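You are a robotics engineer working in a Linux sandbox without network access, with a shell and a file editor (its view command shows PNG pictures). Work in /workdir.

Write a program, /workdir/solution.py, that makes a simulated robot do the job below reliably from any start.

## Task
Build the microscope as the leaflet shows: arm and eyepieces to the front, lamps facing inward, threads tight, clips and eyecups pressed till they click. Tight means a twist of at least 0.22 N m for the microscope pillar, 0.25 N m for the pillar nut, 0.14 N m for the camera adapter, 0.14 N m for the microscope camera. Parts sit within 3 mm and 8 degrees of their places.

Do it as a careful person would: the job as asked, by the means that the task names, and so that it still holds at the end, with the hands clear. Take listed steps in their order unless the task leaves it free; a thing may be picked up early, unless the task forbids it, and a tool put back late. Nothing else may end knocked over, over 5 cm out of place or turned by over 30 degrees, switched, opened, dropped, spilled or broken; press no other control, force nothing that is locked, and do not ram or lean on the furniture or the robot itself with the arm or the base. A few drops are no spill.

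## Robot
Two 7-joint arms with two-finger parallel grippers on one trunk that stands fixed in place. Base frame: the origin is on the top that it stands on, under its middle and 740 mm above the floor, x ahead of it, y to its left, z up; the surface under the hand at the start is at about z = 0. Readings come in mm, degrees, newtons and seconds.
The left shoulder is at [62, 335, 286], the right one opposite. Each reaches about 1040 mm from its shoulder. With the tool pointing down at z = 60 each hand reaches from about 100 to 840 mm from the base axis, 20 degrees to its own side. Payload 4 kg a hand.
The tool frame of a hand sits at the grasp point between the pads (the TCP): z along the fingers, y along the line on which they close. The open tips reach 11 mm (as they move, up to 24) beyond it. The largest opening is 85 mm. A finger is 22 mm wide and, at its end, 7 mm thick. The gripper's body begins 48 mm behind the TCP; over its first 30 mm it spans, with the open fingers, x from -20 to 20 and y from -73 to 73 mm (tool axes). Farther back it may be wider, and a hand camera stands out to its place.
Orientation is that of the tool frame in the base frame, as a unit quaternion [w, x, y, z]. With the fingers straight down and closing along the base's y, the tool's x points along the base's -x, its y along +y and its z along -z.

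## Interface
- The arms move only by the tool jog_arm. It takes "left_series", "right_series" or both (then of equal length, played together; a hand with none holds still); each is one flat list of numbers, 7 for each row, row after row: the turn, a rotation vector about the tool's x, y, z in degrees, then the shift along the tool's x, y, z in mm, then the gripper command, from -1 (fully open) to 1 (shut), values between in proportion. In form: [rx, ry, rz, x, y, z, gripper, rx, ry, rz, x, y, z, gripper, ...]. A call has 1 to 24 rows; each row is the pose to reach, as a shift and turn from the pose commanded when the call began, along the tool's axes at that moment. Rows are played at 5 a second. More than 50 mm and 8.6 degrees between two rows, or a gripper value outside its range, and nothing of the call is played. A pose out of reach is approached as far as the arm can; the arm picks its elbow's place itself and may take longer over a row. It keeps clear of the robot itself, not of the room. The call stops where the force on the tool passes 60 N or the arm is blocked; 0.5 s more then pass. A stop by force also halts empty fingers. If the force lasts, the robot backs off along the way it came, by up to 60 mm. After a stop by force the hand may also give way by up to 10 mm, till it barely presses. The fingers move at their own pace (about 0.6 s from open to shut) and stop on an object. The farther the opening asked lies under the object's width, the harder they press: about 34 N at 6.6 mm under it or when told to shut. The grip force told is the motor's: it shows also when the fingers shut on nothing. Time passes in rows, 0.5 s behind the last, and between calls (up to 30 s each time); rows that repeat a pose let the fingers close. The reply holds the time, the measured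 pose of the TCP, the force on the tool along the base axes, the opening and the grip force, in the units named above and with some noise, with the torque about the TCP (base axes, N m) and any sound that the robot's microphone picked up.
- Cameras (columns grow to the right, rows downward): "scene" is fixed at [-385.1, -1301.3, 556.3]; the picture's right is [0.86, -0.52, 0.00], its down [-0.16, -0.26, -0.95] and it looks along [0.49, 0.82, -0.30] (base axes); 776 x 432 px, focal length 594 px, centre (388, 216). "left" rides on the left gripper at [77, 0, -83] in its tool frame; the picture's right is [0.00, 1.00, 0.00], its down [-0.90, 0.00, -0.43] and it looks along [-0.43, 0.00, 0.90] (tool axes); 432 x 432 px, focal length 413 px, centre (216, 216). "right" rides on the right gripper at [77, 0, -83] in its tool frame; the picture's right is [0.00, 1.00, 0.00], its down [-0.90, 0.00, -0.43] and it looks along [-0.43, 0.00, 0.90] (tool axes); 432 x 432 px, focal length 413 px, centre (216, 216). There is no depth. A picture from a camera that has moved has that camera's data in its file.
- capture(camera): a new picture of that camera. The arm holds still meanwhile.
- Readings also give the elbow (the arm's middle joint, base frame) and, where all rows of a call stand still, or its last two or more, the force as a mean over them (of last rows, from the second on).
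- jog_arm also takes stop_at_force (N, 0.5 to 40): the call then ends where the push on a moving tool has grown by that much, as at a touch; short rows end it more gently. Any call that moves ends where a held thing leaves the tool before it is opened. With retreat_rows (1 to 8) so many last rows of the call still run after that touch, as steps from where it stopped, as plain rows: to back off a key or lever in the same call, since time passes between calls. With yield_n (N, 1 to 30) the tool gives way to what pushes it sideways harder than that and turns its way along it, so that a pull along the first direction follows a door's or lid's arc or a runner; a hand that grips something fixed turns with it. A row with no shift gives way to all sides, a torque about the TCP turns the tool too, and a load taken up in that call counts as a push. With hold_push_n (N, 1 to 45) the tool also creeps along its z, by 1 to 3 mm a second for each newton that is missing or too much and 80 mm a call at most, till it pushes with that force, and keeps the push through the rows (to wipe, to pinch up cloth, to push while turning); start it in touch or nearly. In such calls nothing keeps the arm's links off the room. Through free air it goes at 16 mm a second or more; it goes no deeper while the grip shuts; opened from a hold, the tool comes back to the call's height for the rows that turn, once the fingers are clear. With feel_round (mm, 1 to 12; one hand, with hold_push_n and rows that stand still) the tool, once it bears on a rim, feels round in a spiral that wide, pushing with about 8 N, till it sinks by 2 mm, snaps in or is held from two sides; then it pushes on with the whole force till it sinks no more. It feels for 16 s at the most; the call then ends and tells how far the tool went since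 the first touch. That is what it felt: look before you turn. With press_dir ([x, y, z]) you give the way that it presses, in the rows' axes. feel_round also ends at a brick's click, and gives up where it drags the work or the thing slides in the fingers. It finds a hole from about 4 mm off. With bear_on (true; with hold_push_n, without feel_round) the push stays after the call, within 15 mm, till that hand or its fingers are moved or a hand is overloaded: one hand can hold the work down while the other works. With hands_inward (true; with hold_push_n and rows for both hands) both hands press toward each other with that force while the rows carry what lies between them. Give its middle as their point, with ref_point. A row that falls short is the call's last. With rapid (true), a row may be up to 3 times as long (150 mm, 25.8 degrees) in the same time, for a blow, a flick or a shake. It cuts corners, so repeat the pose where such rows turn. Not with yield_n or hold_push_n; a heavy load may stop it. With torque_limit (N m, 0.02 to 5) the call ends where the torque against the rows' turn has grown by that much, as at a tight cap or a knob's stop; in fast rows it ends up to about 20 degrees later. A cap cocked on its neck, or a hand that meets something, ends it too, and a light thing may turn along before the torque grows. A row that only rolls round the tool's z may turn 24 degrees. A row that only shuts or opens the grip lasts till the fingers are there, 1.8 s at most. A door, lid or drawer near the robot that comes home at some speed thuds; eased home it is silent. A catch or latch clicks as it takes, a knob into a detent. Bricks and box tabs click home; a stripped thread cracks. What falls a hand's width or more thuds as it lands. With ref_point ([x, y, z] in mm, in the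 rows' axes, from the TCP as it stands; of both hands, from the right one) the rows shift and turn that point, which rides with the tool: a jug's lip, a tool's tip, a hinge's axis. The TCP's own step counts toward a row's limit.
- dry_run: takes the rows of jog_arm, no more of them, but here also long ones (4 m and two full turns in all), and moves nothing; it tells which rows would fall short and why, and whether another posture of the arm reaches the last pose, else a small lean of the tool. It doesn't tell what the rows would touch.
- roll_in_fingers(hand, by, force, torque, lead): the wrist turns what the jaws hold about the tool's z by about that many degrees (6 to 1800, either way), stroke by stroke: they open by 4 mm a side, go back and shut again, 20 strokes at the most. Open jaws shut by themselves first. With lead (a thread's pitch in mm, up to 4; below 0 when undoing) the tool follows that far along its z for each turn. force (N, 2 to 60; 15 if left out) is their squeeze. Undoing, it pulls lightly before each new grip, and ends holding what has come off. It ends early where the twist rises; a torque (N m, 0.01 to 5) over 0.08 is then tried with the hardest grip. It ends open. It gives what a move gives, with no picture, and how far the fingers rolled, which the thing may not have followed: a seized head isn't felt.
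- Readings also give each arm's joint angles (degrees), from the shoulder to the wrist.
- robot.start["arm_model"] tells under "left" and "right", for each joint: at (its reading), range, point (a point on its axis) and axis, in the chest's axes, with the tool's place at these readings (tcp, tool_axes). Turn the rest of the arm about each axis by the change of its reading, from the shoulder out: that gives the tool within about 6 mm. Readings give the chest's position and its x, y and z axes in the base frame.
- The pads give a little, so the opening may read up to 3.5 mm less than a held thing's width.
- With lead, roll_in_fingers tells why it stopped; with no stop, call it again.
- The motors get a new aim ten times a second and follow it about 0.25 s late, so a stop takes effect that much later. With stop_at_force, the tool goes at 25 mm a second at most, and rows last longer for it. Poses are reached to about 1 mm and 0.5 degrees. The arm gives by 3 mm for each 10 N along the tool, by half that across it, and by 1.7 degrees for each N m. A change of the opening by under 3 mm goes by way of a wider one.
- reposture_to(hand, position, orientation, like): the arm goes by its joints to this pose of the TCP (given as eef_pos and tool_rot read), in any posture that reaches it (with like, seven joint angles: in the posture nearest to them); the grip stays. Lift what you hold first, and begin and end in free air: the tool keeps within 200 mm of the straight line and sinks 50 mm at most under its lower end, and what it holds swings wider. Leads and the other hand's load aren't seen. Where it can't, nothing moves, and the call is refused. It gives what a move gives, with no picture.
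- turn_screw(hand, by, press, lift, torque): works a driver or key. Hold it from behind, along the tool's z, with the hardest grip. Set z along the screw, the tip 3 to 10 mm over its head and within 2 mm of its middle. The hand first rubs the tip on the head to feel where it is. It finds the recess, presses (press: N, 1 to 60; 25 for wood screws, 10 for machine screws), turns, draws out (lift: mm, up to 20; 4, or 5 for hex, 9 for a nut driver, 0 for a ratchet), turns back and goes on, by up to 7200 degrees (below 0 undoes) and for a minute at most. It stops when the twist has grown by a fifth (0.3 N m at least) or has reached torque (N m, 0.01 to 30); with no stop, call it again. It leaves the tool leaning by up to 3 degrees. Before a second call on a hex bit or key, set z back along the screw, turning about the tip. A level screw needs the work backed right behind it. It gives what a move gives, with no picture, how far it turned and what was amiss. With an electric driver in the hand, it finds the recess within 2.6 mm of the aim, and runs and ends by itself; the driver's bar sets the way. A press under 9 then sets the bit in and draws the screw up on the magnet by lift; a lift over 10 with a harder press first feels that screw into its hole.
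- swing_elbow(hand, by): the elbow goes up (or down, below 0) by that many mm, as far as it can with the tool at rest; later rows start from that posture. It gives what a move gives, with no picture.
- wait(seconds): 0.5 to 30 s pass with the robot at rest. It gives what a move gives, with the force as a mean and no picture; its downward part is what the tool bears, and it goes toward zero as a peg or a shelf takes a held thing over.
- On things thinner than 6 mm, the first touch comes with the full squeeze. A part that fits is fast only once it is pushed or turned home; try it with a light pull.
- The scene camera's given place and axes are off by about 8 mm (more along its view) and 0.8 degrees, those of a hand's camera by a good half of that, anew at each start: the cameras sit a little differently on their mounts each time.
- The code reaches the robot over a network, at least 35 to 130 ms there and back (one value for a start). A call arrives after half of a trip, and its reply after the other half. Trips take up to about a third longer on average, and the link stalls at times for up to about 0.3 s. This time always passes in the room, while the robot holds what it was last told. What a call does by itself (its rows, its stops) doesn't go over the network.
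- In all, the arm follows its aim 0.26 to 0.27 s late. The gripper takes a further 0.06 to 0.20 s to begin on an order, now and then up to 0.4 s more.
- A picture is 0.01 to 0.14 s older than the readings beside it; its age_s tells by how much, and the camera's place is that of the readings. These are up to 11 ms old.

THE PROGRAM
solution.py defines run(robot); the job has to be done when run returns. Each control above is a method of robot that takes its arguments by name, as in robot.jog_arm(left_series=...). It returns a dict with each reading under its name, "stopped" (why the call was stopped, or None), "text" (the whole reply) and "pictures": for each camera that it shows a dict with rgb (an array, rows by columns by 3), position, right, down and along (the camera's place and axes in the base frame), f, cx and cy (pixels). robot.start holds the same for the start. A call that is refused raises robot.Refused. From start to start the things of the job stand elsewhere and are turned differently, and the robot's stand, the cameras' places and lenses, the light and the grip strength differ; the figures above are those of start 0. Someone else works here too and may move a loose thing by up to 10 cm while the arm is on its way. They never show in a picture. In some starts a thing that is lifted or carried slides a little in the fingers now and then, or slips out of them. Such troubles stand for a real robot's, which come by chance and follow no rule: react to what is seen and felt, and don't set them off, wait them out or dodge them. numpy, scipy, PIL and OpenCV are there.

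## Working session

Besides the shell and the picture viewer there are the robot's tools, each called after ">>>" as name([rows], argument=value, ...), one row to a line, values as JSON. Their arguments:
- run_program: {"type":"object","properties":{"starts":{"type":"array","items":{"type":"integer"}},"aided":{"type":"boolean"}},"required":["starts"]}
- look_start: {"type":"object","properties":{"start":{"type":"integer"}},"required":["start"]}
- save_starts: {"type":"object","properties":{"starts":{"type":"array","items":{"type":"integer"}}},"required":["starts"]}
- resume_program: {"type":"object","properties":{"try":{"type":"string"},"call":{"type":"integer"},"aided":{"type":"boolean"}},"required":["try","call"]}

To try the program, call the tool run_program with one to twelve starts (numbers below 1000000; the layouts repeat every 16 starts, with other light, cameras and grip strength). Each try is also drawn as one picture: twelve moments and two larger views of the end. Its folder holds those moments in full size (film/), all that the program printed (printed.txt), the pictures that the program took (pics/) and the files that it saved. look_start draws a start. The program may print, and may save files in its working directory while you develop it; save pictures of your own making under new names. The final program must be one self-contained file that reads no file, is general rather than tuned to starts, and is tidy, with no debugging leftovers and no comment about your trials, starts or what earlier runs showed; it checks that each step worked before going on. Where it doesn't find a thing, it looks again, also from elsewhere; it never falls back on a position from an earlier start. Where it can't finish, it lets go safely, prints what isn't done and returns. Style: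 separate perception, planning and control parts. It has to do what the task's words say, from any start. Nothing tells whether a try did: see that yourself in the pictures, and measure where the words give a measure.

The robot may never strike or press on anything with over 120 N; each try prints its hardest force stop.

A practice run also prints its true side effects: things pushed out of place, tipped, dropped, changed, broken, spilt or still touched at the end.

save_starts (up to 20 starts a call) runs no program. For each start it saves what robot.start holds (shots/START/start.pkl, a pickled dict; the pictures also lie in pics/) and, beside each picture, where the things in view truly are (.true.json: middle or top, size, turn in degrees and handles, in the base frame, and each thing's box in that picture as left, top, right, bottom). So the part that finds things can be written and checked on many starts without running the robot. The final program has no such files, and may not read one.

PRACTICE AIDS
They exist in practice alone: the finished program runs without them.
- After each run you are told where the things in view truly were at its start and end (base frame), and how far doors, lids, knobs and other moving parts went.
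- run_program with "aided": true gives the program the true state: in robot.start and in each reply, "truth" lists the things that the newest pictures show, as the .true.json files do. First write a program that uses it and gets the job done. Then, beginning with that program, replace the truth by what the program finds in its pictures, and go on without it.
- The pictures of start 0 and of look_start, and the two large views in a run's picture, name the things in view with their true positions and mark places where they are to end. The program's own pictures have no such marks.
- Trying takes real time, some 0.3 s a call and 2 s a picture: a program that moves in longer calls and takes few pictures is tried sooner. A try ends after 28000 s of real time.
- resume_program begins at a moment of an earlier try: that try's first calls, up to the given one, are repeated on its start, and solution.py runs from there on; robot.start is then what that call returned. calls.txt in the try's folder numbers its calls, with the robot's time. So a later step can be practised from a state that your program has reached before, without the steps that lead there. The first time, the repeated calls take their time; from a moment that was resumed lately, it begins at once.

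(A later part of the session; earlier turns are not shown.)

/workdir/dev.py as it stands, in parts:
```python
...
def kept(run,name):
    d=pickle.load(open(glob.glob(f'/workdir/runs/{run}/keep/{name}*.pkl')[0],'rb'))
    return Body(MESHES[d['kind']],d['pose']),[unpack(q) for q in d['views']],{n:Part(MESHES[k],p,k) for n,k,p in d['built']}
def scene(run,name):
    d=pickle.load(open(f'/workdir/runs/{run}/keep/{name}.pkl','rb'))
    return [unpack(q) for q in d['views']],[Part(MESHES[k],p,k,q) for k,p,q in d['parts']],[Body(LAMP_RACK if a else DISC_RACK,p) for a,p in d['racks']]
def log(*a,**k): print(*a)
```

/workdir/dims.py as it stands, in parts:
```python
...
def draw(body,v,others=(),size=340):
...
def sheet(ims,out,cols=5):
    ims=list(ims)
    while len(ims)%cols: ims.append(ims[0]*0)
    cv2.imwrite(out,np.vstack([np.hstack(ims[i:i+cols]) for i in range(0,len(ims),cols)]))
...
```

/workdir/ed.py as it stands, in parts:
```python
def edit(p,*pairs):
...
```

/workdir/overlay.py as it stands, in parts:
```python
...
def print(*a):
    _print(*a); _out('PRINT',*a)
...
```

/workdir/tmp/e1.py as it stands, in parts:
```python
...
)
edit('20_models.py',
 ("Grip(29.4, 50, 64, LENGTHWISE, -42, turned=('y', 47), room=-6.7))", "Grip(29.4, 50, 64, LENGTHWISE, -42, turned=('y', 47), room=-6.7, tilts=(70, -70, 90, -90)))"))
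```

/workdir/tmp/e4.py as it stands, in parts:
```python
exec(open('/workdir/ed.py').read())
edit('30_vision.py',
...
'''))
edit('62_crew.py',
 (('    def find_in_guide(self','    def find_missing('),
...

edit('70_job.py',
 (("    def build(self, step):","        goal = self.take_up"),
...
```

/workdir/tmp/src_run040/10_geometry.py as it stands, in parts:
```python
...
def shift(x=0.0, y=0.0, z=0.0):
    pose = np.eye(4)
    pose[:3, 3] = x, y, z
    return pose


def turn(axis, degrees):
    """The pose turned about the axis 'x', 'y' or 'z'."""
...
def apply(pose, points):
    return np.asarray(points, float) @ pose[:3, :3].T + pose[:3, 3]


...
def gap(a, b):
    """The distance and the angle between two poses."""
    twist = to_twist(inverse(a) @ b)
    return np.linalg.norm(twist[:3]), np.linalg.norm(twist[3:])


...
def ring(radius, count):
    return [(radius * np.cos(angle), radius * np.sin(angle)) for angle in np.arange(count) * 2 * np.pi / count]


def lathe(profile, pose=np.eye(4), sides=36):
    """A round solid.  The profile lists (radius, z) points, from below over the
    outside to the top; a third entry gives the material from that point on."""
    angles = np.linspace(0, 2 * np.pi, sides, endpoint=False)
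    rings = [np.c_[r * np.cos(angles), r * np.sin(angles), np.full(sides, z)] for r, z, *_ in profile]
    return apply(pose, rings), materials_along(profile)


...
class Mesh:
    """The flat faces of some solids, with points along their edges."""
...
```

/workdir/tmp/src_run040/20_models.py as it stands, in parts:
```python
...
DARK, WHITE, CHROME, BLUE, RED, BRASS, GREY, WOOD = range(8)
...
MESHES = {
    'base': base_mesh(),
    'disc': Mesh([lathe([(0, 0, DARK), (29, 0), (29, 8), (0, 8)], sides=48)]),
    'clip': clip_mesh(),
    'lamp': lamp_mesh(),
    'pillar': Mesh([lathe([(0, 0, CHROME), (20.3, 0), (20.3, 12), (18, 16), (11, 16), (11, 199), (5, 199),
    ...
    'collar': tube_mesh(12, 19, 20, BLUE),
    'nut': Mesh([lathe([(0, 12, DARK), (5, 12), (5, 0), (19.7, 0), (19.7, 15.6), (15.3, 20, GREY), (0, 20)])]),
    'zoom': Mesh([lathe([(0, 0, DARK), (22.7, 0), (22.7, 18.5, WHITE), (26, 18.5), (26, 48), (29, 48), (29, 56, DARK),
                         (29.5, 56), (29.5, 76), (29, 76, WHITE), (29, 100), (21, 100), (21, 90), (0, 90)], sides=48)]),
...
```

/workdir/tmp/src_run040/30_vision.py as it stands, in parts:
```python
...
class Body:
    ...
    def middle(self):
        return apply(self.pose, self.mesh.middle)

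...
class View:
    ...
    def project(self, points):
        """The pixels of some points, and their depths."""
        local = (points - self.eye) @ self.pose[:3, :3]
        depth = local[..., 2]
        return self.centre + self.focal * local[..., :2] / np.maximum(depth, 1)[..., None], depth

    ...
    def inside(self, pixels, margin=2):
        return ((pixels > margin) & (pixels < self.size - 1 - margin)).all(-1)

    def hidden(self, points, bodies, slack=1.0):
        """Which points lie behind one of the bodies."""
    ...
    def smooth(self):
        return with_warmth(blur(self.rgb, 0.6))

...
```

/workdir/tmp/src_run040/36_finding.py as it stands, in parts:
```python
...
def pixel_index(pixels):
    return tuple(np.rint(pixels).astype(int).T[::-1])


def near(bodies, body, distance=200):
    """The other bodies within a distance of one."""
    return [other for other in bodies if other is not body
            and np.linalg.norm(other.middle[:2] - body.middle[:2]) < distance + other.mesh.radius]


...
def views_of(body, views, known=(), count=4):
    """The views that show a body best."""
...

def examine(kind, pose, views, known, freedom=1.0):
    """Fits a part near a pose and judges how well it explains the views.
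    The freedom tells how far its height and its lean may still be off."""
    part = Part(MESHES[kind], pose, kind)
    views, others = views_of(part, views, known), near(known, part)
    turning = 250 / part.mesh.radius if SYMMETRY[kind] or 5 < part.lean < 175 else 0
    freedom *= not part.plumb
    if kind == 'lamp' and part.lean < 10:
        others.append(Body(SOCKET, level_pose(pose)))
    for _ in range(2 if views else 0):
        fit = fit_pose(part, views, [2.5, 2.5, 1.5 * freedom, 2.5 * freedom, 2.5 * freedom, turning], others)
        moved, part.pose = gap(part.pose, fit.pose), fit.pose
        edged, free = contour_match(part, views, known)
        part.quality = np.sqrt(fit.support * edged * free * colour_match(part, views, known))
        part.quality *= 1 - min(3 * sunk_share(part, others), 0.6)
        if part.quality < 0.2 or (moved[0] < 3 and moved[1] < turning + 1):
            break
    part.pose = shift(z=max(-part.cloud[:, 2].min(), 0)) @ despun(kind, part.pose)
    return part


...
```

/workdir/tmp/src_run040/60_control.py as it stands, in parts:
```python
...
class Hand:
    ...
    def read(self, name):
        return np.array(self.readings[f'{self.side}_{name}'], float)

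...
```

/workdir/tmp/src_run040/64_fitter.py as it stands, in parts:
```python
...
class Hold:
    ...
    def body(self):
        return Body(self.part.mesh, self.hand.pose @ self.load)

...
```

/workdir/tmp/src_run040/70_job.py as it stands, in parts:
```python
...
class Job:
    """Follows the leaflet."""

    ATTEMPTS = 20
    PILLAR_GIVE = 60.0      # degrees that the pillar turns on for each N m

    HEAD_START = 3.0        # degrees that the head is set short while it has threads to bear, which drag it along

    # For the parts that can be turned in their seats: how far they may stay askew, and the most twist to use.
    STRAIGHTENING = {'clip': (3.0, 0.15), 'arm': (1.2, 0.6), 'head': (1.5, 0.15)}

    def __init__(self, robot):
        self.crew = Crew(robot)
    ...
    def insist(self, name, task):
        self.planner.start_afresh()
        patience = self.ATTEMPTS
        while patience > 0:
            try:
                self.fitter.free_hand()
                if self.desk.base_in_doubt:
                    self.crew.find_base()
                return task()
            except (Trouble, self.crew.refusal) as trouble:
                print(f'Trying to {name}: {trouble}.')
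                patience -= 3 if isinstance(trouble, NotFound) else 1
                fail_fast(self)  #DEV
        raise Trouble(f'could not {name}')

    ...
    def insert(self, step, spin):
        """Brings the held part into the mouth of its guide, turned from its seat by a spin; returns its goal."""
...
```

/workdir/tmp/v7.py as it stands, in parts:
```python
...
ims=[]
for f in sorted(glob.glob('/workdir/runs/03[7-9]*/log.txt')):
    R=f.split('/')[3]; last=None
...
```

View /workdir/tmp/a.png

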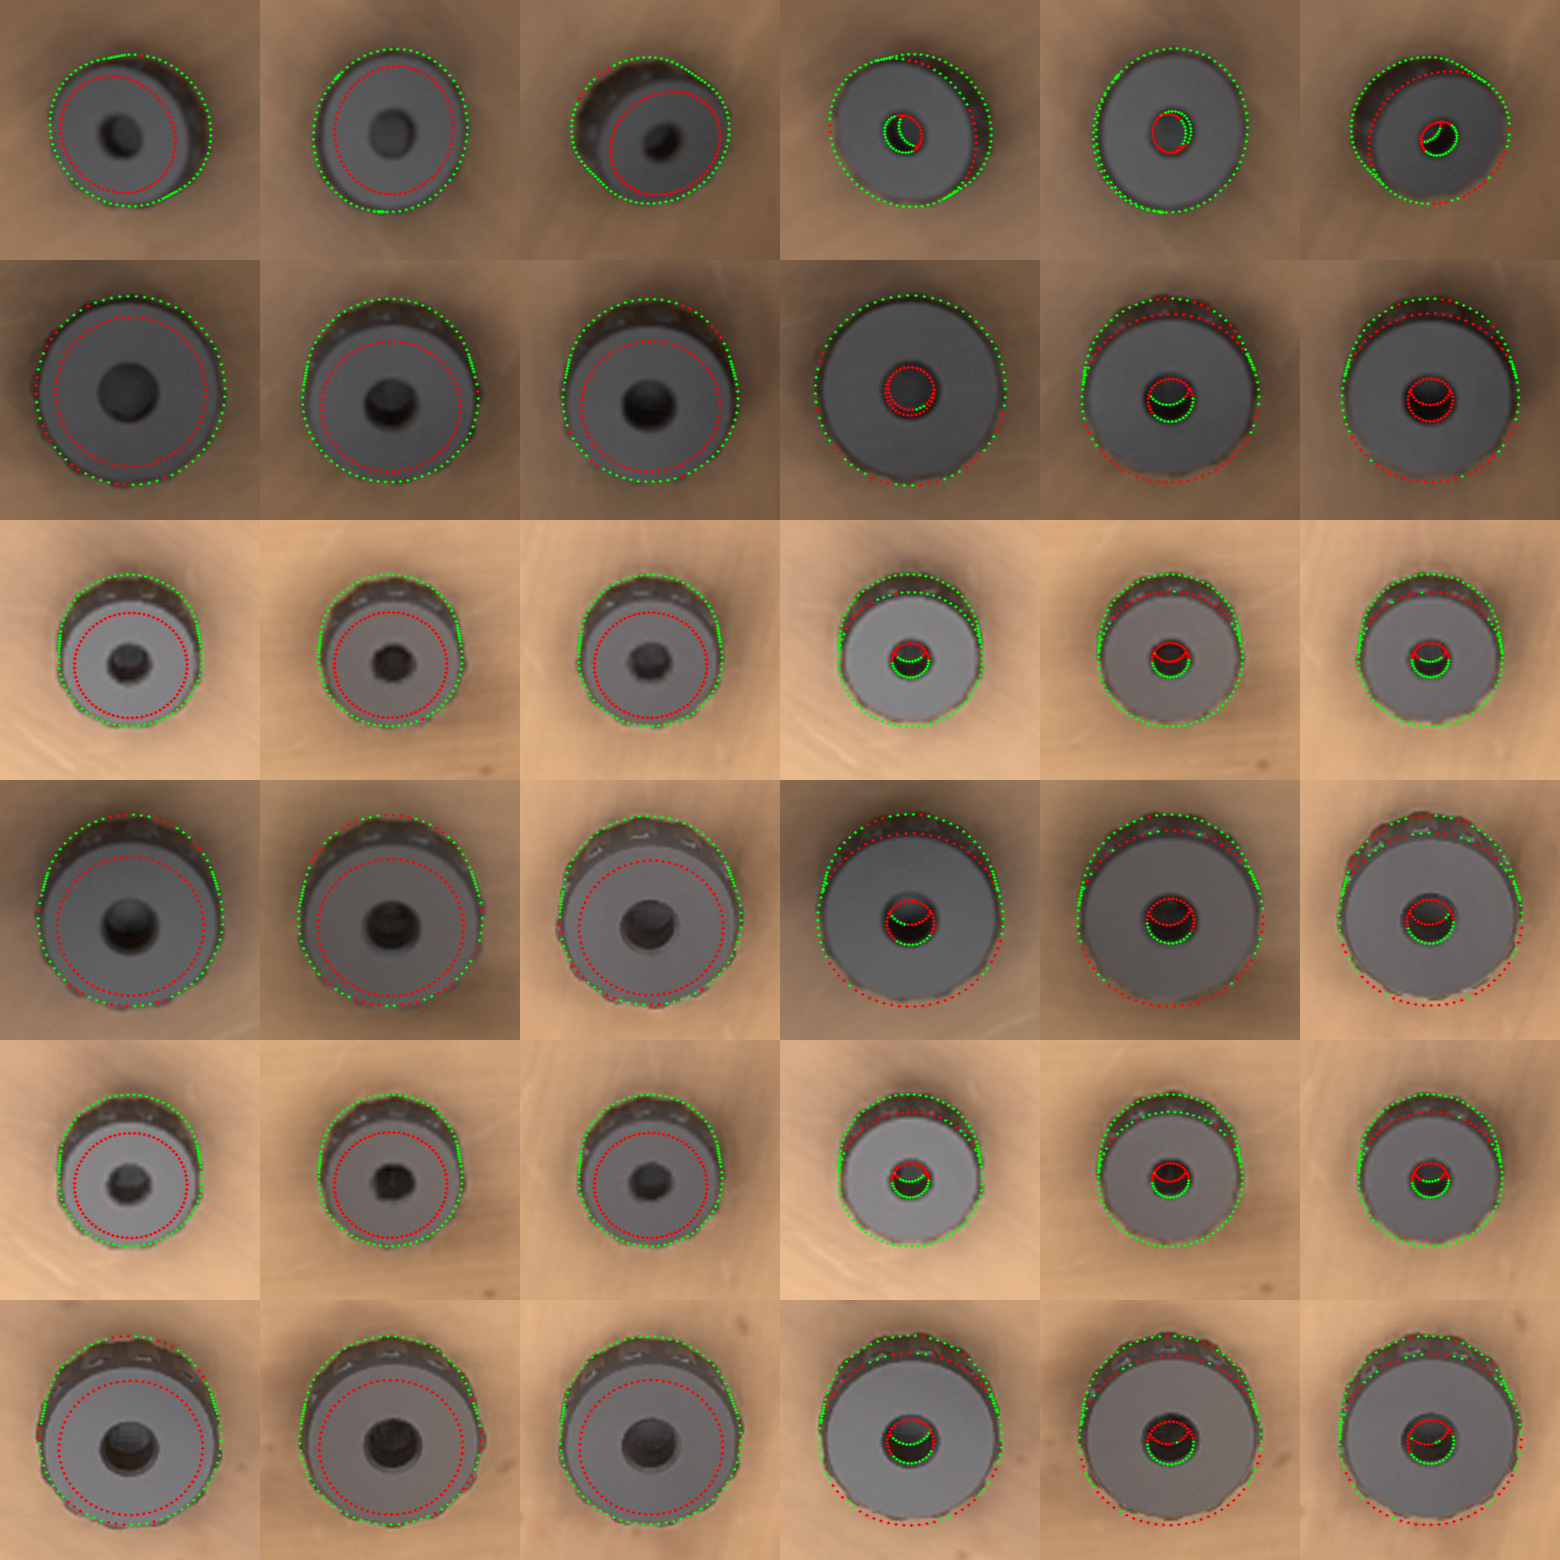

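```bash
cd /workdir; cat > tmp/n2.py <<'E'
exec(open('/workdir/dev.py').read())
R='040_start124'
S=[scene(R,s) for s in ('s0981','s0993','s1960','s2985')]
U=[]
for f in sorted(glob.glob('/workdir/runs/040*/log.txt'))[:8]:
    l=[l for l in open(f) if ' seen nut' in l][0]; U.append(kept(f.split('/')[3],l.split()[-1]))
for hole,flat,ch,dep in ((5,19.69,.01,12),(6,18,2.5,12),(6,17.7,2,12),(5.8,18.2,3,12),(6,18,2,14),(6.2,18,3,13)):
    MESHES['nut']=Mesh([lathe([(0,dep,GREY),(hole,dep,DARK),(hole,0,GREY),(flat,0,DARK),(19.7,ch),(19.7,15.6),(15.3,20,GREY),(0,20)])])
    out=[]
    for V,P,K in S:
        nut=[p for p in P if p.kind=='nut'][0]; known=[p for p in P if p is not nut]+K
        out.append('%.2f/%.2f'%tuple(examine('nut',pose,V,known).quality for pose in (shift(*nut.middle[:2]),shift(*nut.middle[:2],20)@turn('x',180))))
    out.append('|')
    for B,V,_ in U:
        out.append('%.2f/%.2f'%tuple(examine('nut',pose,V,[]).quality for pose in (shift(*B.middle[:2]),shift(*B.middle[:2],20)@turn('x',180))))
    print(hole,flat,ch,dep,*out,flush=True)
E
OMP_NUM_THREADS=1 timeout 100 python3 tmp/n2.py
grep -o '^ *[0-9]* \|[a-z]* [-0-9,]* L1[5-8][0-9] q[0-9.]*' runs/03[6-9]*/log.txt runs/040*/log.txt | grep -B1 ' L1' | grep -v '^--' | paste - - | awk '{print $1,$2,$3,$4,$5,$6,$7}' | sed 's/runs\///g; s/\/log.txt//g' | head -50
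python3 - <<'E'
import glob
T=[]
for f in sorted(glob.glob('/workdir/runs/03[6-9]*/log.txt')+glob.glob('/workdir/runs/040*/log.txt')):
    L=[l for l in open(f) if '=====' in l]
    for a,b in zip(L,L[1:]): T.append((int(b.split()[1])-int(a.split()[1]),f.split('/')[3],' '.join(a.split()[3:-4])))
print(sorted(T)[-8:])
E
for r in runs/040*; do echo $r $(grep -c 'SOUND.*snap' $r/log.txt) $(grep -c 'SOUND.*pop' $r/log.txt) $(grep 'SOUND' $r/log.txt | grep -vc 'snap\|pop\|thud'); done
```

```text
5 19.69 0.01 12 0.52/0.53 0.42/0.28 0.42/0.40 0.51/0.49 | 0.60/0.23 0.56/0.53 0.51/0.19 0.61/0.28 0.67/0.25 0.51/0.44 0.53/0.24 0.58/0.22
6 18 2.5 12 0.57/0.72 0.43/0.59 0.46/0.62 0.54/0.70 | 0.53/0.54 0.52/0.51 0.46/0.42 0.63/0.65 0.63/0.55 0.46/0.43 0.50/0.47 0.54/0.55
6 17.7 2 12 0.56/0.71 0.43/0.56 0.46/0.59 0.54/0.68 | 0.55/0.55 0.54/0.53 0.47/0.45 0.65/0.66 0.65/0.57 0.48/0.46 0.51/0.45 0.55/0.56
5.8 18.2 3 12 0.57/0.73 0.43/0.59 0.46/0.61 0.53/0.70 | 0.50/0.55 0.51/0.56 0.45/0.46 0.64/0.65 0.61/0.59 0.45/0.46 0.49/0.51 0.52/0.52
6 18 2 14 0.56/0.72 0.43/0.58 0.46/0.62 0.54/0.71 | 0.55/0.54 0.54/0.55 0.47/0.45 0.65/0.66 0.64/0.58 0.48/0.46 0.51/0.49 0.55/0.55
6.2 18 3 13 0.57/0.72 0.43/0.58 0.46/0.61 0.53/0.70 | 0.50/0.54 0.51/0.50 0.44/0.41 0.61/0.64 0.61/0.55 0.45/0.43 0.49/0.47 0.53/0.50
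036_start74:2298 036_start74:eyepiece 285,-391,73 L169 q0.39  
037_start91: 347 037_start91:clip 316,31,39 L165 q0.76 
037_start91: 367 037_start91:clip 316,31,39 L165 q0.76 
037_start91: 388 037_start91:clip 316,31,39 L165 q0.76 
037_start91: 409 037_start91:clip 316,31,39 L165 q0.77 
037_start91: 430 037_start91:clip 316,31,39 L165 q0.78 
037_start91: 449 037_start91:clip 316,31,39 L165 q0.76 
037_start91: 469 037_start91:clip 316,31,39 L165 q0.75 
037_start91: 488 037_start91:clip 316,31,39 L165 q0.77 
037_start91: 508 037_start91:clip 316,31,39 L165 q0.77 
039_start117:1683 039_start117:eyecup 400,-696,17 L179 q0.67  
039_start117:1697 039_start117:eyecup 400,-696,17 L179 q0.65  
040_start124: 981 040_start124:nut 593,119,20 L179 q0.69 
040_start124:1937 040_start124:nut 135,69,20 L179 q0.81  
[(301, '039_start112', 'fit the second lamp'), (303, '039_start125', 'fit the second lamp'), (312, '039_start111', 'fit the pillar nut'), (322, '040_start121', 'fit the pillar'), (499, '040_start138', 'fit the second lamp'), (555, '036_start76', 'fit the second lamp'), (595, '038_start103', 'fit the second clip'), (1497, '037_start93', 'fit the second clip')]
runs/040_start121 4 0 0
runs/040_start123 4 0 0
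runs/040_start124 2 0 0
runs/040_start126 4 0 0
runs/040_start127 4 0 0
runs/040_start128 4 0 0
runs/040_start129 4 0 0
runs/040_start130 4 0 0
runs/040_start131 4 0 0
runs/040_start132 4 0 0
runs/040_start136 4 0 0
runs/040_start138 4 0 0
```

```bash
cd /workdir; cat t3.py lib.py; grep -n "cached_property\|lru_cache" -A1 src/30_vision.py; sed -n 75,135p src/36_finding.py; sed -n 1,50p src/60_control.py
```

```text
exec(open('/workdir/dev.py').read())
LATEST={int(r.split('start')[1])%16:os.path.basename(r) for r in sorted(glob.glob('/workdir/runs/03[67]_*'))}
def first_scene(run): return scene(run,sorted(glob.glob(f'/workdir/runs/{run}/keep/s*.pkl'))[0].split('/')[-1][:-4])
if 't3' in sys.argv[0]:
  for n in map(int,sys.argv[1:]):
    V=first_scene(LATEST[n])[0]; T=truth(n); t=time.time()
    D=Desk([np.array([62,335,286]),np.array([62,-335,286])]); D.take_stock(V); F=D.parts
    def tag(q):
        nr=min(T,key=lambda e:np.linalg.norm(q.middle[:2]-e[1][:2])); d=np.linalg.norm(q.middle[:2]-nr[1][:2])
        return '%s %.2f'%(q.kind,q.quality)+(' L%d z%.1f'%(q.lean,q.pose[2,3]) if q.lean>5 else '')+((('' if d<3 else ' d%d'%d) if nr[0]==q.kind else ' ON-'+nr[0]) if d<30 else ' (%d,%d)'%tuple(q.middle[:2]))
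    print(n,'%.0fs'%(time.time()-t),list(D.missing()),len(D.racks),len(D.clutter),' | '.join(tag(q) for q in F if q.quality<.48 or 'ON-' in tag(q) or ' d' in tag(q) or ' L' in tag(q)),flush=True)
    pickle.dump(dict(parts=[(q.kind,q.pose,q.quality) for q in F],racks=[(r.mesh is LAMP_RACK,r.pose) for r in D.racks],clutter=D.clutter,least=D.least_clutter,covered=D.covered),open(f'/workdir/tmp/desk_{n}.pkl','wb'))
import glob,pickle,time,sys
for _f in sorted(glob.glob('/workdir/src/*.py')): exec(compile(open(_f).read(),_f,'exec'))
np.set_printoptions(precision=2,suppress=True,linewidth=160)
def loadv(f,width=None):
    d=pickle.load(open(f,'rb')); T=d['told']
    v=View(dict(rgb=d['rgb'],position=T[:3,3],right=T[:3,0],down=T[:3,1],along=T[:3,2],f=d['f'],cx=d['rgb'].shape[1]/2,cy=d['rgb'].shape[0]/2),d.get('side')); v.pose=d['pose']; v.d=d
    if d.get('hand') is not None and d.get('width') is not None: v.own_parts=[Body(Mesh([block(*b,DARK) for b in finger_boxes(d['width'])]),d['hand'])]
    return v
def draw(body,v,others=(),size=340,pad=12):
    o=Outline(body,v,others)
    if not len(o.index): return np.zeros((size,size,3),np.uint8)
    c=(o.pixels.min(0)+o.pixels.max(0))/2; r=np.ptp(o.pixels,axis=0).max()/2+pad; k=size/2/r
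    im=cv2.warpAffine(v.rgb[...,::-1].copy(),np.array([[k,0,size/2-k*c[0]],[0,k,size/2-k*c[1]]]),(size,size),flags=cv2.INTER_CUBIC)
    im=(255*(im/255)**.75).astype(np.uint8)
    pl,f=o.nearest(np.zeros(len(o.index)),1.0)
    for p,ff in zip((o.pixels-c)*k+size/2,f): cv2.circle(im,(int(p[0]*16),int(p[1]*16)),14,(0,255,0) if ff>.3 else (0,0,255),-1,cv2.LINE_AA,4)
    return im
def sheet(ims,out='/workdir/tmp/a.png',cols=5):
    ims=list(ims)
    while len(ims)%cols: ims.append(ims[0]*0)
    cv2.imwrite(out,np.vstack([np.hstack(ims[i:i+cols]) for i in range(0,len(ims),cols)]))
84:    @lru_cache(maxsize=6)
85-    def smooth(self):
--
124:    @cached_property
125-    def likeness(self):
        """The cells under some bodies."""
        mask = np.zeros(self.shape, np.uint8)
        for body in bodies:
            cells = np.rint((body.cloud[:, :2] - self.low) / self.CELL).astype(np.int32)
            cv2.fillConvexPoly(mask, cv2.convexHull(cells), 1)
        return self.distances(mask > 0) <= margin

    def distances(self, mask):
        """How far each cell is from the marked ones."""
        return self.CELL * np.minimum(cv2.distanceTransform(np.uint8(~mask), cv2.DIST_L2, 5), sum(self.shape))


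class Clutter(Grid):
    """The things in some views that aren't known: how high they may be, and the cells that they cover.
    The views vote, since a thing may look like the desk from some sides."""

    LAYER, LAYERS = 10, 29
    FRONT = 110         # what shows before this line is the robot's stand, or the floor

    def __init__(self, views, low, high, known):
        super().__init__(low, high)
        images = [self.strange_pixels(view, known) for view in views]
        shares = []
        for layer in range(self.LAYERS):
            votes = np.ones((*self.shape, 3), np.float32)
            for window, values in self.slices(views, images, known, layer * self.LAYER):
                votes[window] += values
            shares.append(votes[..., 1] / votes[..., 2])
            if layer == 0:
                strange, seen = votes[..., 0] > 0.7 * votes[..., 2], votes[..., 2] > 200
        foreign = seen & ~self.footprints(known, 12)
        bulky = morphed(foreign & (shares[0] > 0.45), cv2.MORPH_OPEN, 2)
        balance = np.cumsum(np.array(shares) - 0.75, axis=0)
        self.heights = ((balance.argmax(0) + 1) * self.LAYER * (bulky & (balance.max(0) > 0))).astype(np.float32)
        self.covered = morphed(bulky | strange & foreign, cv2.MORPH_CLOSE, 22) | ~seen

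    @staticmethod
    def strange_pixels(view, known):
        """Three masks: the pixels that nothing known explains, the large patches of them, and all pixels."""
        clear, heights = view.background(known)
        strange = (clear < 128) & (heights == 0)
        patches = morphed(morphed(strange, cv2.MORPH_OPEN, 4), cv2.MORPH_CLOSE, 20)
        return 255 * np.dstack([strange, patches, np.ones_like(strange)]).astype(np.uint8)

    def points(self, trimmed_near=()):
        """Points on the things.  Near some bodies, their sides are taken to slope as a card's on its stand."""
        slopes = 2 * (self.distances(self.heights == 0) - 12)
        heights = np.where(self.footprints(trimmed_near, 150), np.minimum(self.heights, slopes), self.heights)
        lowest = cv2.erode(heights, np.ones((7, 7), np.uint8))
        sparse = np.zeros(self.shape, bool)
        sparse[::3, ::3] = True
        points = np.vstack([np.insert(self.places(sparse & (heights >= z) & (lowest < z + self.LAYER)), 2, z, axis=1)
                            for z in self.LAYER * np.arange(1, self.LAYERS + 1)])
        return points[points[:, 0] > self.FRONT]


class SpareRoom(Grid):
    """How far it is from each cell to the nearest thing."""

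    PLACES = np.mgrid[90:600:15, -800:400:15].reshape(2, -1).T.astype(float)



# ======================================================================
# Control
# ======================================================================

class Trouble(Exception):
    """Something didn't go as planned."""


class OutOfReach(Trouble):
    """No hand can get at a part."""


class NotFound(Trouble):
    """A search of the whole desk hasn't shown a part."""


def spaced(poses, count):
    return [poses[i] for i in np.unique(np.linspace(0, len(poses) - 1, count).astype(int))]


def paced(poses, stride, swing):
    """Poses along a path, one for each row, that start and end gently."""
    costs = [max(distance / stride, angle / swing) for distance, angle in map(gap, poses, poses[1:])]
    marks = np.r_[0, np.cumsum(costs)] + 1e-9 * np.arange(len(poses))
    count = int(np.ceil(marks[-1] + (1.2 if marks[-1] > 1 else 0)))
    paces = np.minimum(np.minimum(np.arange(count), np.arange(count)[::-1]) * 0.6 + 0.4, 1)
    places = np.interp(np.cumsum(paces) / paces.sum() * marks[-1], marks, np.arange(len(poses)))
    return [between(poses[i], poses[i + 1], place - i) for place in places for i in [min(int(place), len(poses) - 2)]]


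class Hand:
    """An arm with its gripper and its camera."""

    GIVE = np.array([0.15, 0.15, 0.3])      # mm for each N along the tool's axes

    def __init__(self, robot, readings, sounds, side):
        self.robot, self.readings, self.sounds, self.side = robot, readings, sounds, side
        self.linkage = Linkage(robot.start, side)
        self.mount = inverse(self.pose) @ View(robot.start['pictures'][side], side).told
        self.mount_error = np.eye(4)
        self.command = -1.0
        self.came_from = self.pose

    def read(self, name):
        return np.array(self.readings[f'{self.side}_{name}'], float)

    @property
    def pose(self):
```

```bash
cd /workdir; cat > tmp/n3.py <<'E'
exec(open('/workdir/dev.py').read())
ims=[]
MESHES['nut']=Mesh([lathe([(0,12,GREY),(6,12,DARK),(6,0,GREY),(18,0,DARK),(19.7,2.5),(19.7,15.6),(15.3,20,GREY),(0,20)])])
for f in sorted(glob.glob('/workdir/runs/040*/log.txt'))[:6]:
    l=[l for l in open(f) if ' seen nut' in l][0]; B,V,_=kept(f.split('/')[3],l.split()[-1])
    for pose in (shift(*B.middle[:2]),shift(*B.middle[:2],20)@turn('x',180)): ims.append(draw(examine('nut',pose,V,[]),V[0],size=330))
sheet(ims,cols=4)
E
OMP_NUM_THREADS=1 timeout 100 python3 tmp/n3.py; sed -n '/^class Mesh/,/^def /p' src/10_geometry.py | grep -n "def edge_samples" -A24
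```

```text
31:    def edge_samples(self):
32-        """Points on the edges that can show: point, direction, length, both faces, whether it is a crease."""
33-        first, second = self.edge_faces.T
34-        bend = (self.normals[first] * self.normals[second]).sum(1)
35-        painted = self.materials[first] != self.materials[second]
36-        along = self.edge_ends[:, 1] - self.edge_ends[:, 0]
37-        length = np.linalg.norm(along, axis=1)
38-        counts = np.where(((bend < 0.9999) | painted) & (length > 0.5), np.ceil(length / 2.5), 0).astype(int)
39-        edge = np.repeat(np.arange(len(counts)), counts)
40-        share = (np.arange(len(edge)) - (np.cumsum(counts) - counts)[edge] + 0.5) / counts[edge]
41-        points = self.edge_ends[edge, 0] + along[edge] * share[:, None]
42-        crease = (bend < 0.5) | painted
43-        return points, unit(along[edge]), length[edge] / counts[edge], self.edge_faces[edge], crease[edge]
44-
45-    def scatter(self, count, weights=1.0):
46-        """Points spread evenly over the faces, and the face of each."""
47-        total = np.cumsum(self.areas * weights)
48-        index = np.arange(count)
49-        face = np.searchsorted(total, (index + 0.5) / count * total[-1])
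50-        u, v = (index * 0.7548777 % 1)[:, None], (index * 0.5698403 % 1)[:, None]
51-        a, b, c, d = self.quads[face].transpose(1, 0, 2)
52-        near, far = np.linalg.norm(b - a, axis=1)[:, None], np.linalg.norm(c - d, axis=1)[:, None]
53-        v = v * (near + far) / (near + np.sqrt(near ** 2 + v * (far ** 2 - near ** 2)) + 1e-9)
54-        return (a + (b - a) * u) * (1 - v) + (d + (c - d) * u) * v, face
55-
```

View /workdir/tmp/a.png

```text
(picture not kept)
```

```bash
cd /workdir; cat > tmp/e5.py <<'E'
exec(open('/workdir/ed.py').read())
edit('20_models.py',("""    'nut': Mesh([lathe([(0, 12, DARK), (5, 12), (5, 0), (19.7, 0), (19.7, 15.6), (15.3, 20, GREY), (0, 20)])]),
""","""    'nut': Mesh([lathe([(0, 12, GREY), (6, 12, DARK), (6, 0, GREY), (18, 0, DARK), (19.7, 2.2), (19.7, 15.6),
                        (15.8, 20, GREY), (0, 20)])]),
"""))
edit('36_finding.py',('''def examine(kind, pose''','''def centre_shade(body, views, known):
    """How bright the middle of a body's upper end is against the face round it.  A bore shows dark."""
    height = (body.mesh.high if body.pose[2, 2] > 0 else body.mesh.low)[2]
    points = apply(body.pose, np.insert(np.vstack([ring(4, 12), ring(11, 12)]), 2, height, axis=1))
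    shades = []
    for view in views:
        pixels = view.project(points)[0]
        if view.inside(pixels).all() and not view.hidden(points, near(known, body) + view.own_parts).any():
            inner, outer = view.smooth[pixel_index(pixels)][:, :3].sum(1).reshape(2, -1) + 1
            shades.append(np.percentile(inner, 20) / np.median(outer))
    return np.median(shades or [np.nan])


def examine(kind, pose'''),
('''        if part.quality < 0.2 or (moved''','''        if kind == 'nut' and abs(part.pose[2, 2]) > 0.8 and (centre_shade(part, views, known) - 0.75) * part.pose[2, 2] < 0:
            part.quality *= 0.6
        if part.quality < 0.2 or (moved'''))
edit('70_job.py',("""    ATTEMPTS = 20
""","""    ATTEMPTS = 20           # for each task
    TASK_TIME = 1500.0      # seconds after which a task isn't attempted again
"""),("""        patience = self.ATTEMPTS
        while patience > 0:
""","""        patience, deadline = self.ATTEMPTS, self.crew.time + self.TASK_TIME
        while patience > 0 and self.crew.time < deadline:
"""))
edit('62_crew.py',("""    @property
    def clicked(self):""","""    @property
    def time(self):
        return self.hands['left'].readings['time']

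    @property
    def clicked(self):"""))
E
python3 tmp/e5.py; grep -n "def ring" -A4 src/*.py; sed -n 50,85p src/60_control.py; cat tmp/t7.py
cat > tmp/n4.py <<'E'
exec(open('/workdir/dev.py').read())
def both(c,V,known):
    es=[examine('nut',pose,V,known) for pose in (shift(*c[:2]),shift(*c[:2],20)@turn('x',180))]
    return '%.2f/%.2f s%.2f'%(es[0].quality,es[1].quality,centre_shade(es[0],views_of(es[0],V,known),known)),es[0]
def sc(R,s):
    V,P,K=scene(R,s); nut=[p for p in P if p.kind=='nut'][0]; t,e=both(nut.middle,V,[p for p in P if p is not nut]+K); return t+' was %.2f d%.1f'%(nut.quality,gap(e.pose,nut.pose)[0])
if sys.argv[1]=='040':
  for s in ('s0981','s0993','s1464','s1937','s1960','s2436','s2985'): print('flipped',sc('040_start124',s))
for f in sorted(glob.glob(f'/workdir/runs/{sys.argv[1]}*/log.txt')):
    R=f.split('/')[3]; out=[sc(R,sorted(glob.glob(f'/workdir/runs/{R}/keep/s*.pkl'))[0].split('/')[-1][:-4])]
    for l in [l for l in open(f) if ' seen nut' in l][:1]:
        B,V,_=kept(R,l.split()[-1]); t,e=both(B.middle,V,[]); out.append(t+' was '+l.split()[-2]+' d%.1f'%gap(e.pose,B.pose)[0])
    print(R,*out,sep=' | ',flush=True)
E
export OMP_NUM_THREADS=1; (timeout 200 python3 tmp/n4.py '03[89]' > tmp/n4b.txt 2>&1 &  timeout 200 python3 tmp/n4.py 040; wait; cat tmp/n4b.txt)
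```

```text
src/10_geometry.py:79:def ring(radius, count):
src/10_geometry.py-80-    return [(radius * np.cos(angle), radius * np.sin(angle)) for angle in np.arange(count) * 2 * np.pi / count]
src/10_geometry.py-81-
src/10_geometry.py-82-
src/10_geometry.py-83-def lathe(profile, pose=np.eye(4), sides=36):
    def pose(self):
        return make_pose(Rotation.from_quat(np.roll(self.read('tool_rot'), -1)).as_matrix(), self.read('eef_pos'))

    @property
    def width(self):
        return float(self.read('width'))

    @property
    def roll(self):
        return self.read('joint angles')[6] * self.linkage.signs[6]

    def deflection(self, force):
        """How far a force on the tool moves it."""
        axes = self.pose[:3, :3]
        return axes @ (self.GIVE * (force @ axes))

    def call(self, control, **arguments):
        reply = getattr(self.robot, control)(**arguments)
        self.readings.update(reply)
        self.sounds += re.findall('snap|click|pop', str(reply.get('sound') or reply.get('heard') or ''))
        return reply

    def series(self, moves, commands=None):
        """The rows for some moves, with turns that go on past half a turn."""
        values, last = [], np.zeros(3)
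        for move, command in zip(moves, commands or itertools.repeat(self.command)):
            offset, rotation = np.split(to_twist(move), 2)
            last = min(rotation, rotation - 360 * unit(rotation), key=lambda vector: np.linalg.norm(vector - last))
            values += [*last, *offset, command]
        return {f'{self.side}_series': [float(value) for value in values]}

    def play(self, poses, widths=None, **options):
        """Plays a row for each pose, with the fingers at some widths or as they were last aimed.
        Returns why the rows were stopped, or None."""
        origin = self.pose
        commands = [self.aim_fingers(width) for width in widths] if widths else [self.command] * len(poses)
import sys; A=sys.argv[1:]
exec(open('/workdir/t5.py').read().split("if __name__")[0])
def from_scene(run,name):
    """state: the last checkpoint before the scene, loose parts from the scene; clutter from the offline desk"""
    job,out,desc=setup(int(run.split('start')[1])%16); d=job.desk
    st=[f for f in sorted(glob.glob(f'/workdir/runs/{run}/state/*.pkl')) if int(f[-8:-4])<=int(name[1:])][-1]; S=pickle.load(open(st,'rb'))
    V,parts,racks=scene(run,name); d.parts=parts; d.racks=racks
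    d.built={k:min([p for p in parts if p.kind==S['parts'][i][0]],key=lambda p:gap(p.pose,S['parts'][i][1])[0]) for k,i in S['built'].items()}
    job.planner.strength=S['strength']
    F=job.fitter; job.insert=lambda step,spin:job.seat_of(step)@spin; F.seat=lambda *a:None; F.let_go=lambda:None
    return job,out,V
def attempt(job,out,step):
    t=time.time()
    try: job.bring(STEP_OF[step])
    except Trouble as e: out.append('FAIL '+str(e))
    print('%.0fs'%(time.time()-t),', '.join(out),flush=True)
flipped 0.34/0.72 s0.30 was 0.69 d20.2
flipped 0.26/0.58 s0.15 was 0.42 d0.2
flipped 0.40/0.78 s0.23 was 0.63 d0.2
flipped 0.39/0.79 s0.21 was 0.81 d20.1
flipped 0.27/0.62 s0.18 was 0.53 d0.1
flipped 0.39/0.78 s0.24 was 0.69 d4.1
flipped 0.32/0.71 s0.20 was 0.61 d0.2
040_start121 | 0.85/0.30 s0.99 was 0.80 d0.1 | 0.62/0.32 s0.98 was 0.60 d0.5
040_start123 | 0.80/0.39 s0.99 was 0.77 d0.2 | 0.57/0.33 s0.99 was 0.56 d0.5
040_start124 | 0.81/0.38 s0.99 was 0.77 d0.2 | 0.54/0.27 s0.98 was 0.50 d0.6
040_start126 | 0.79/0.34 s0.99 was 0.73 d0.3 | 0.70/0.40 s0.99 was 0.61 d1.4
040_start127 | 0.81/0.35 s0.99 was 0.74 d0.1 | 0.71/0.35 s0.99 was 0.67 d0.5
040_start128 | 0.74/0.33 s0.99 was 0.68 d0.2 | 0.54/0.26 s0.96 was 0.51 d0.6
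040_start129 | 0.77/0.31 s1.00 was 0.58 d0.1 | 0.57/0.30 s0.98 was 0.53 d0.5
040_start130 | 0.72/0.34 s1.00 was 0.65 d0.1 | 0.62/0.30 s0.99 was 0.58 d0.5
040_start131 | 0.78/0.35 s0.99 was 0.75 d0.2 | 0.73/0.30 s0.95 was 0.62 d0.3
040_start132 | 0.77/0.32 s1.00 was 0.73 d0.1 | 0.64/0.31 s0.99 was 0.59 d0.4
040_start136 | 0.75/0.34 s0.99 was 0.69 d0.4 | 0.69/0.37 s0.95 was 0.58 d1.5
040_start138 | 0.82/0.33 s1.00 was 0.77 d0.2 | 0.50/0.24 s1.02 was 0.46 d0.6
038_start101 | 0.77/0.35 s1.00 was 0.73 d0.4 | 0.74/0.40 s1.01 was 0.64 d1.5
038_start103 | 0.85/0.31 s1.00 was 0.81 d0.1 | 0.60/0.29 s0.98 was 0.57 d0.5
038_start104 | 0.77/0.34 s0.99 was 0.70 d0.3 | 0.72/0.39 s0.96 was 0.62 d1.5
038_start105 | 0.84/0.31 s0.99 was 0.78 d0.1 | 0.64/0.31 s0.98 was 0.61 d0.5
038_start106 | 0.84/0.30 s1.00 was 0.77 d0.1
038_start107 | 0.78/0.38 s0.99 was 0.74 d0.2 | 0.55/0.32 s0.99 was 0.52 d0.4
038_start108 | 0.71/0.35 s0.99 was 0.68 d0.3 | 0.52/0.24 s1.00 was 0.47 d0.5
038_start109 | 0.85/0.30 s0.99 was 0.79 d0.1 | 0.61/0.28 s0.99 was 0.57 d0.6
038_start110 | 0.76/0.33 s0.99 was 0.71 d0.3 | 0.72/0.40 s0.98 was 0.62 d1.4
038_start96 | 0.79/0.34 s0.99 was 0.74 d0.2 | 0.57/0.26 s0.95 was 0.54 d0.6
038_start97 | 0.79/0.31 s1.00 was 0.63 d0.1 | 0.54/0.28 s0.98 was 0.52 d0.6
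038_start99 | 0.77/0.35 s1.00 was 0.72 d0.2 | 0.71/0.30 s0.96 was 0.61 d0.3
039_start111 | 0.79/0.35 s1.00 was 0.72 d0.2 | 0.72/0.34 s0.98 was 0.68 d0.5
039_start112 | 0.73/0.33 s0.99 was 0.70 d0.3
039_start113 | 0.82/0.32 s0.99 was 0.65 d0.1 | 0.54/0.26 s0.98 was 0.51 d0.5
039_start114 | 0.79/0.35 s1.00 was 0.73 d0.1 | 0.71/0.36 s1.00 was 0.67 d0.5
039_start115 | 0.79/0.34 s1.00 was 0.75 d0.3 | 0.73/0.30 s0.94 was 0.63 d0.3
039_start116 | 0.82/0.33 s0.99 was 0.78 d0.2 | 0.73/0.34 s1.00 was 0.67 d0.5
039_start117 | 0.73/0.35 s1.00 was 0.67 d0.3 | 0.70/0.31 s1.01 was 0.60 d1.7
039_start118 | 0.83/0.32 s1.00 was 0.77 d0.1 | 0.67/0.34 s1.00 was 0.62 d0.5
039_start119 | 0.88/0.29 s0.99 was 0.84 d0.1 | 0.64/0.30 s0.97 was 0.61 d0.6
039_start120 | 0.76/0.34 s0.99 was 0.70 d0.4
039_start122 | 0.84/0.30 s0.99 was 0.79 d0.2 | 0.53/0.26 s0.98 was 0.49 d0.5
039_start125 | 0.86/0.30 s0.99 was 0.81 d0.1 | 0.63/0.30 s0.96 was 0.58 d0.6
```

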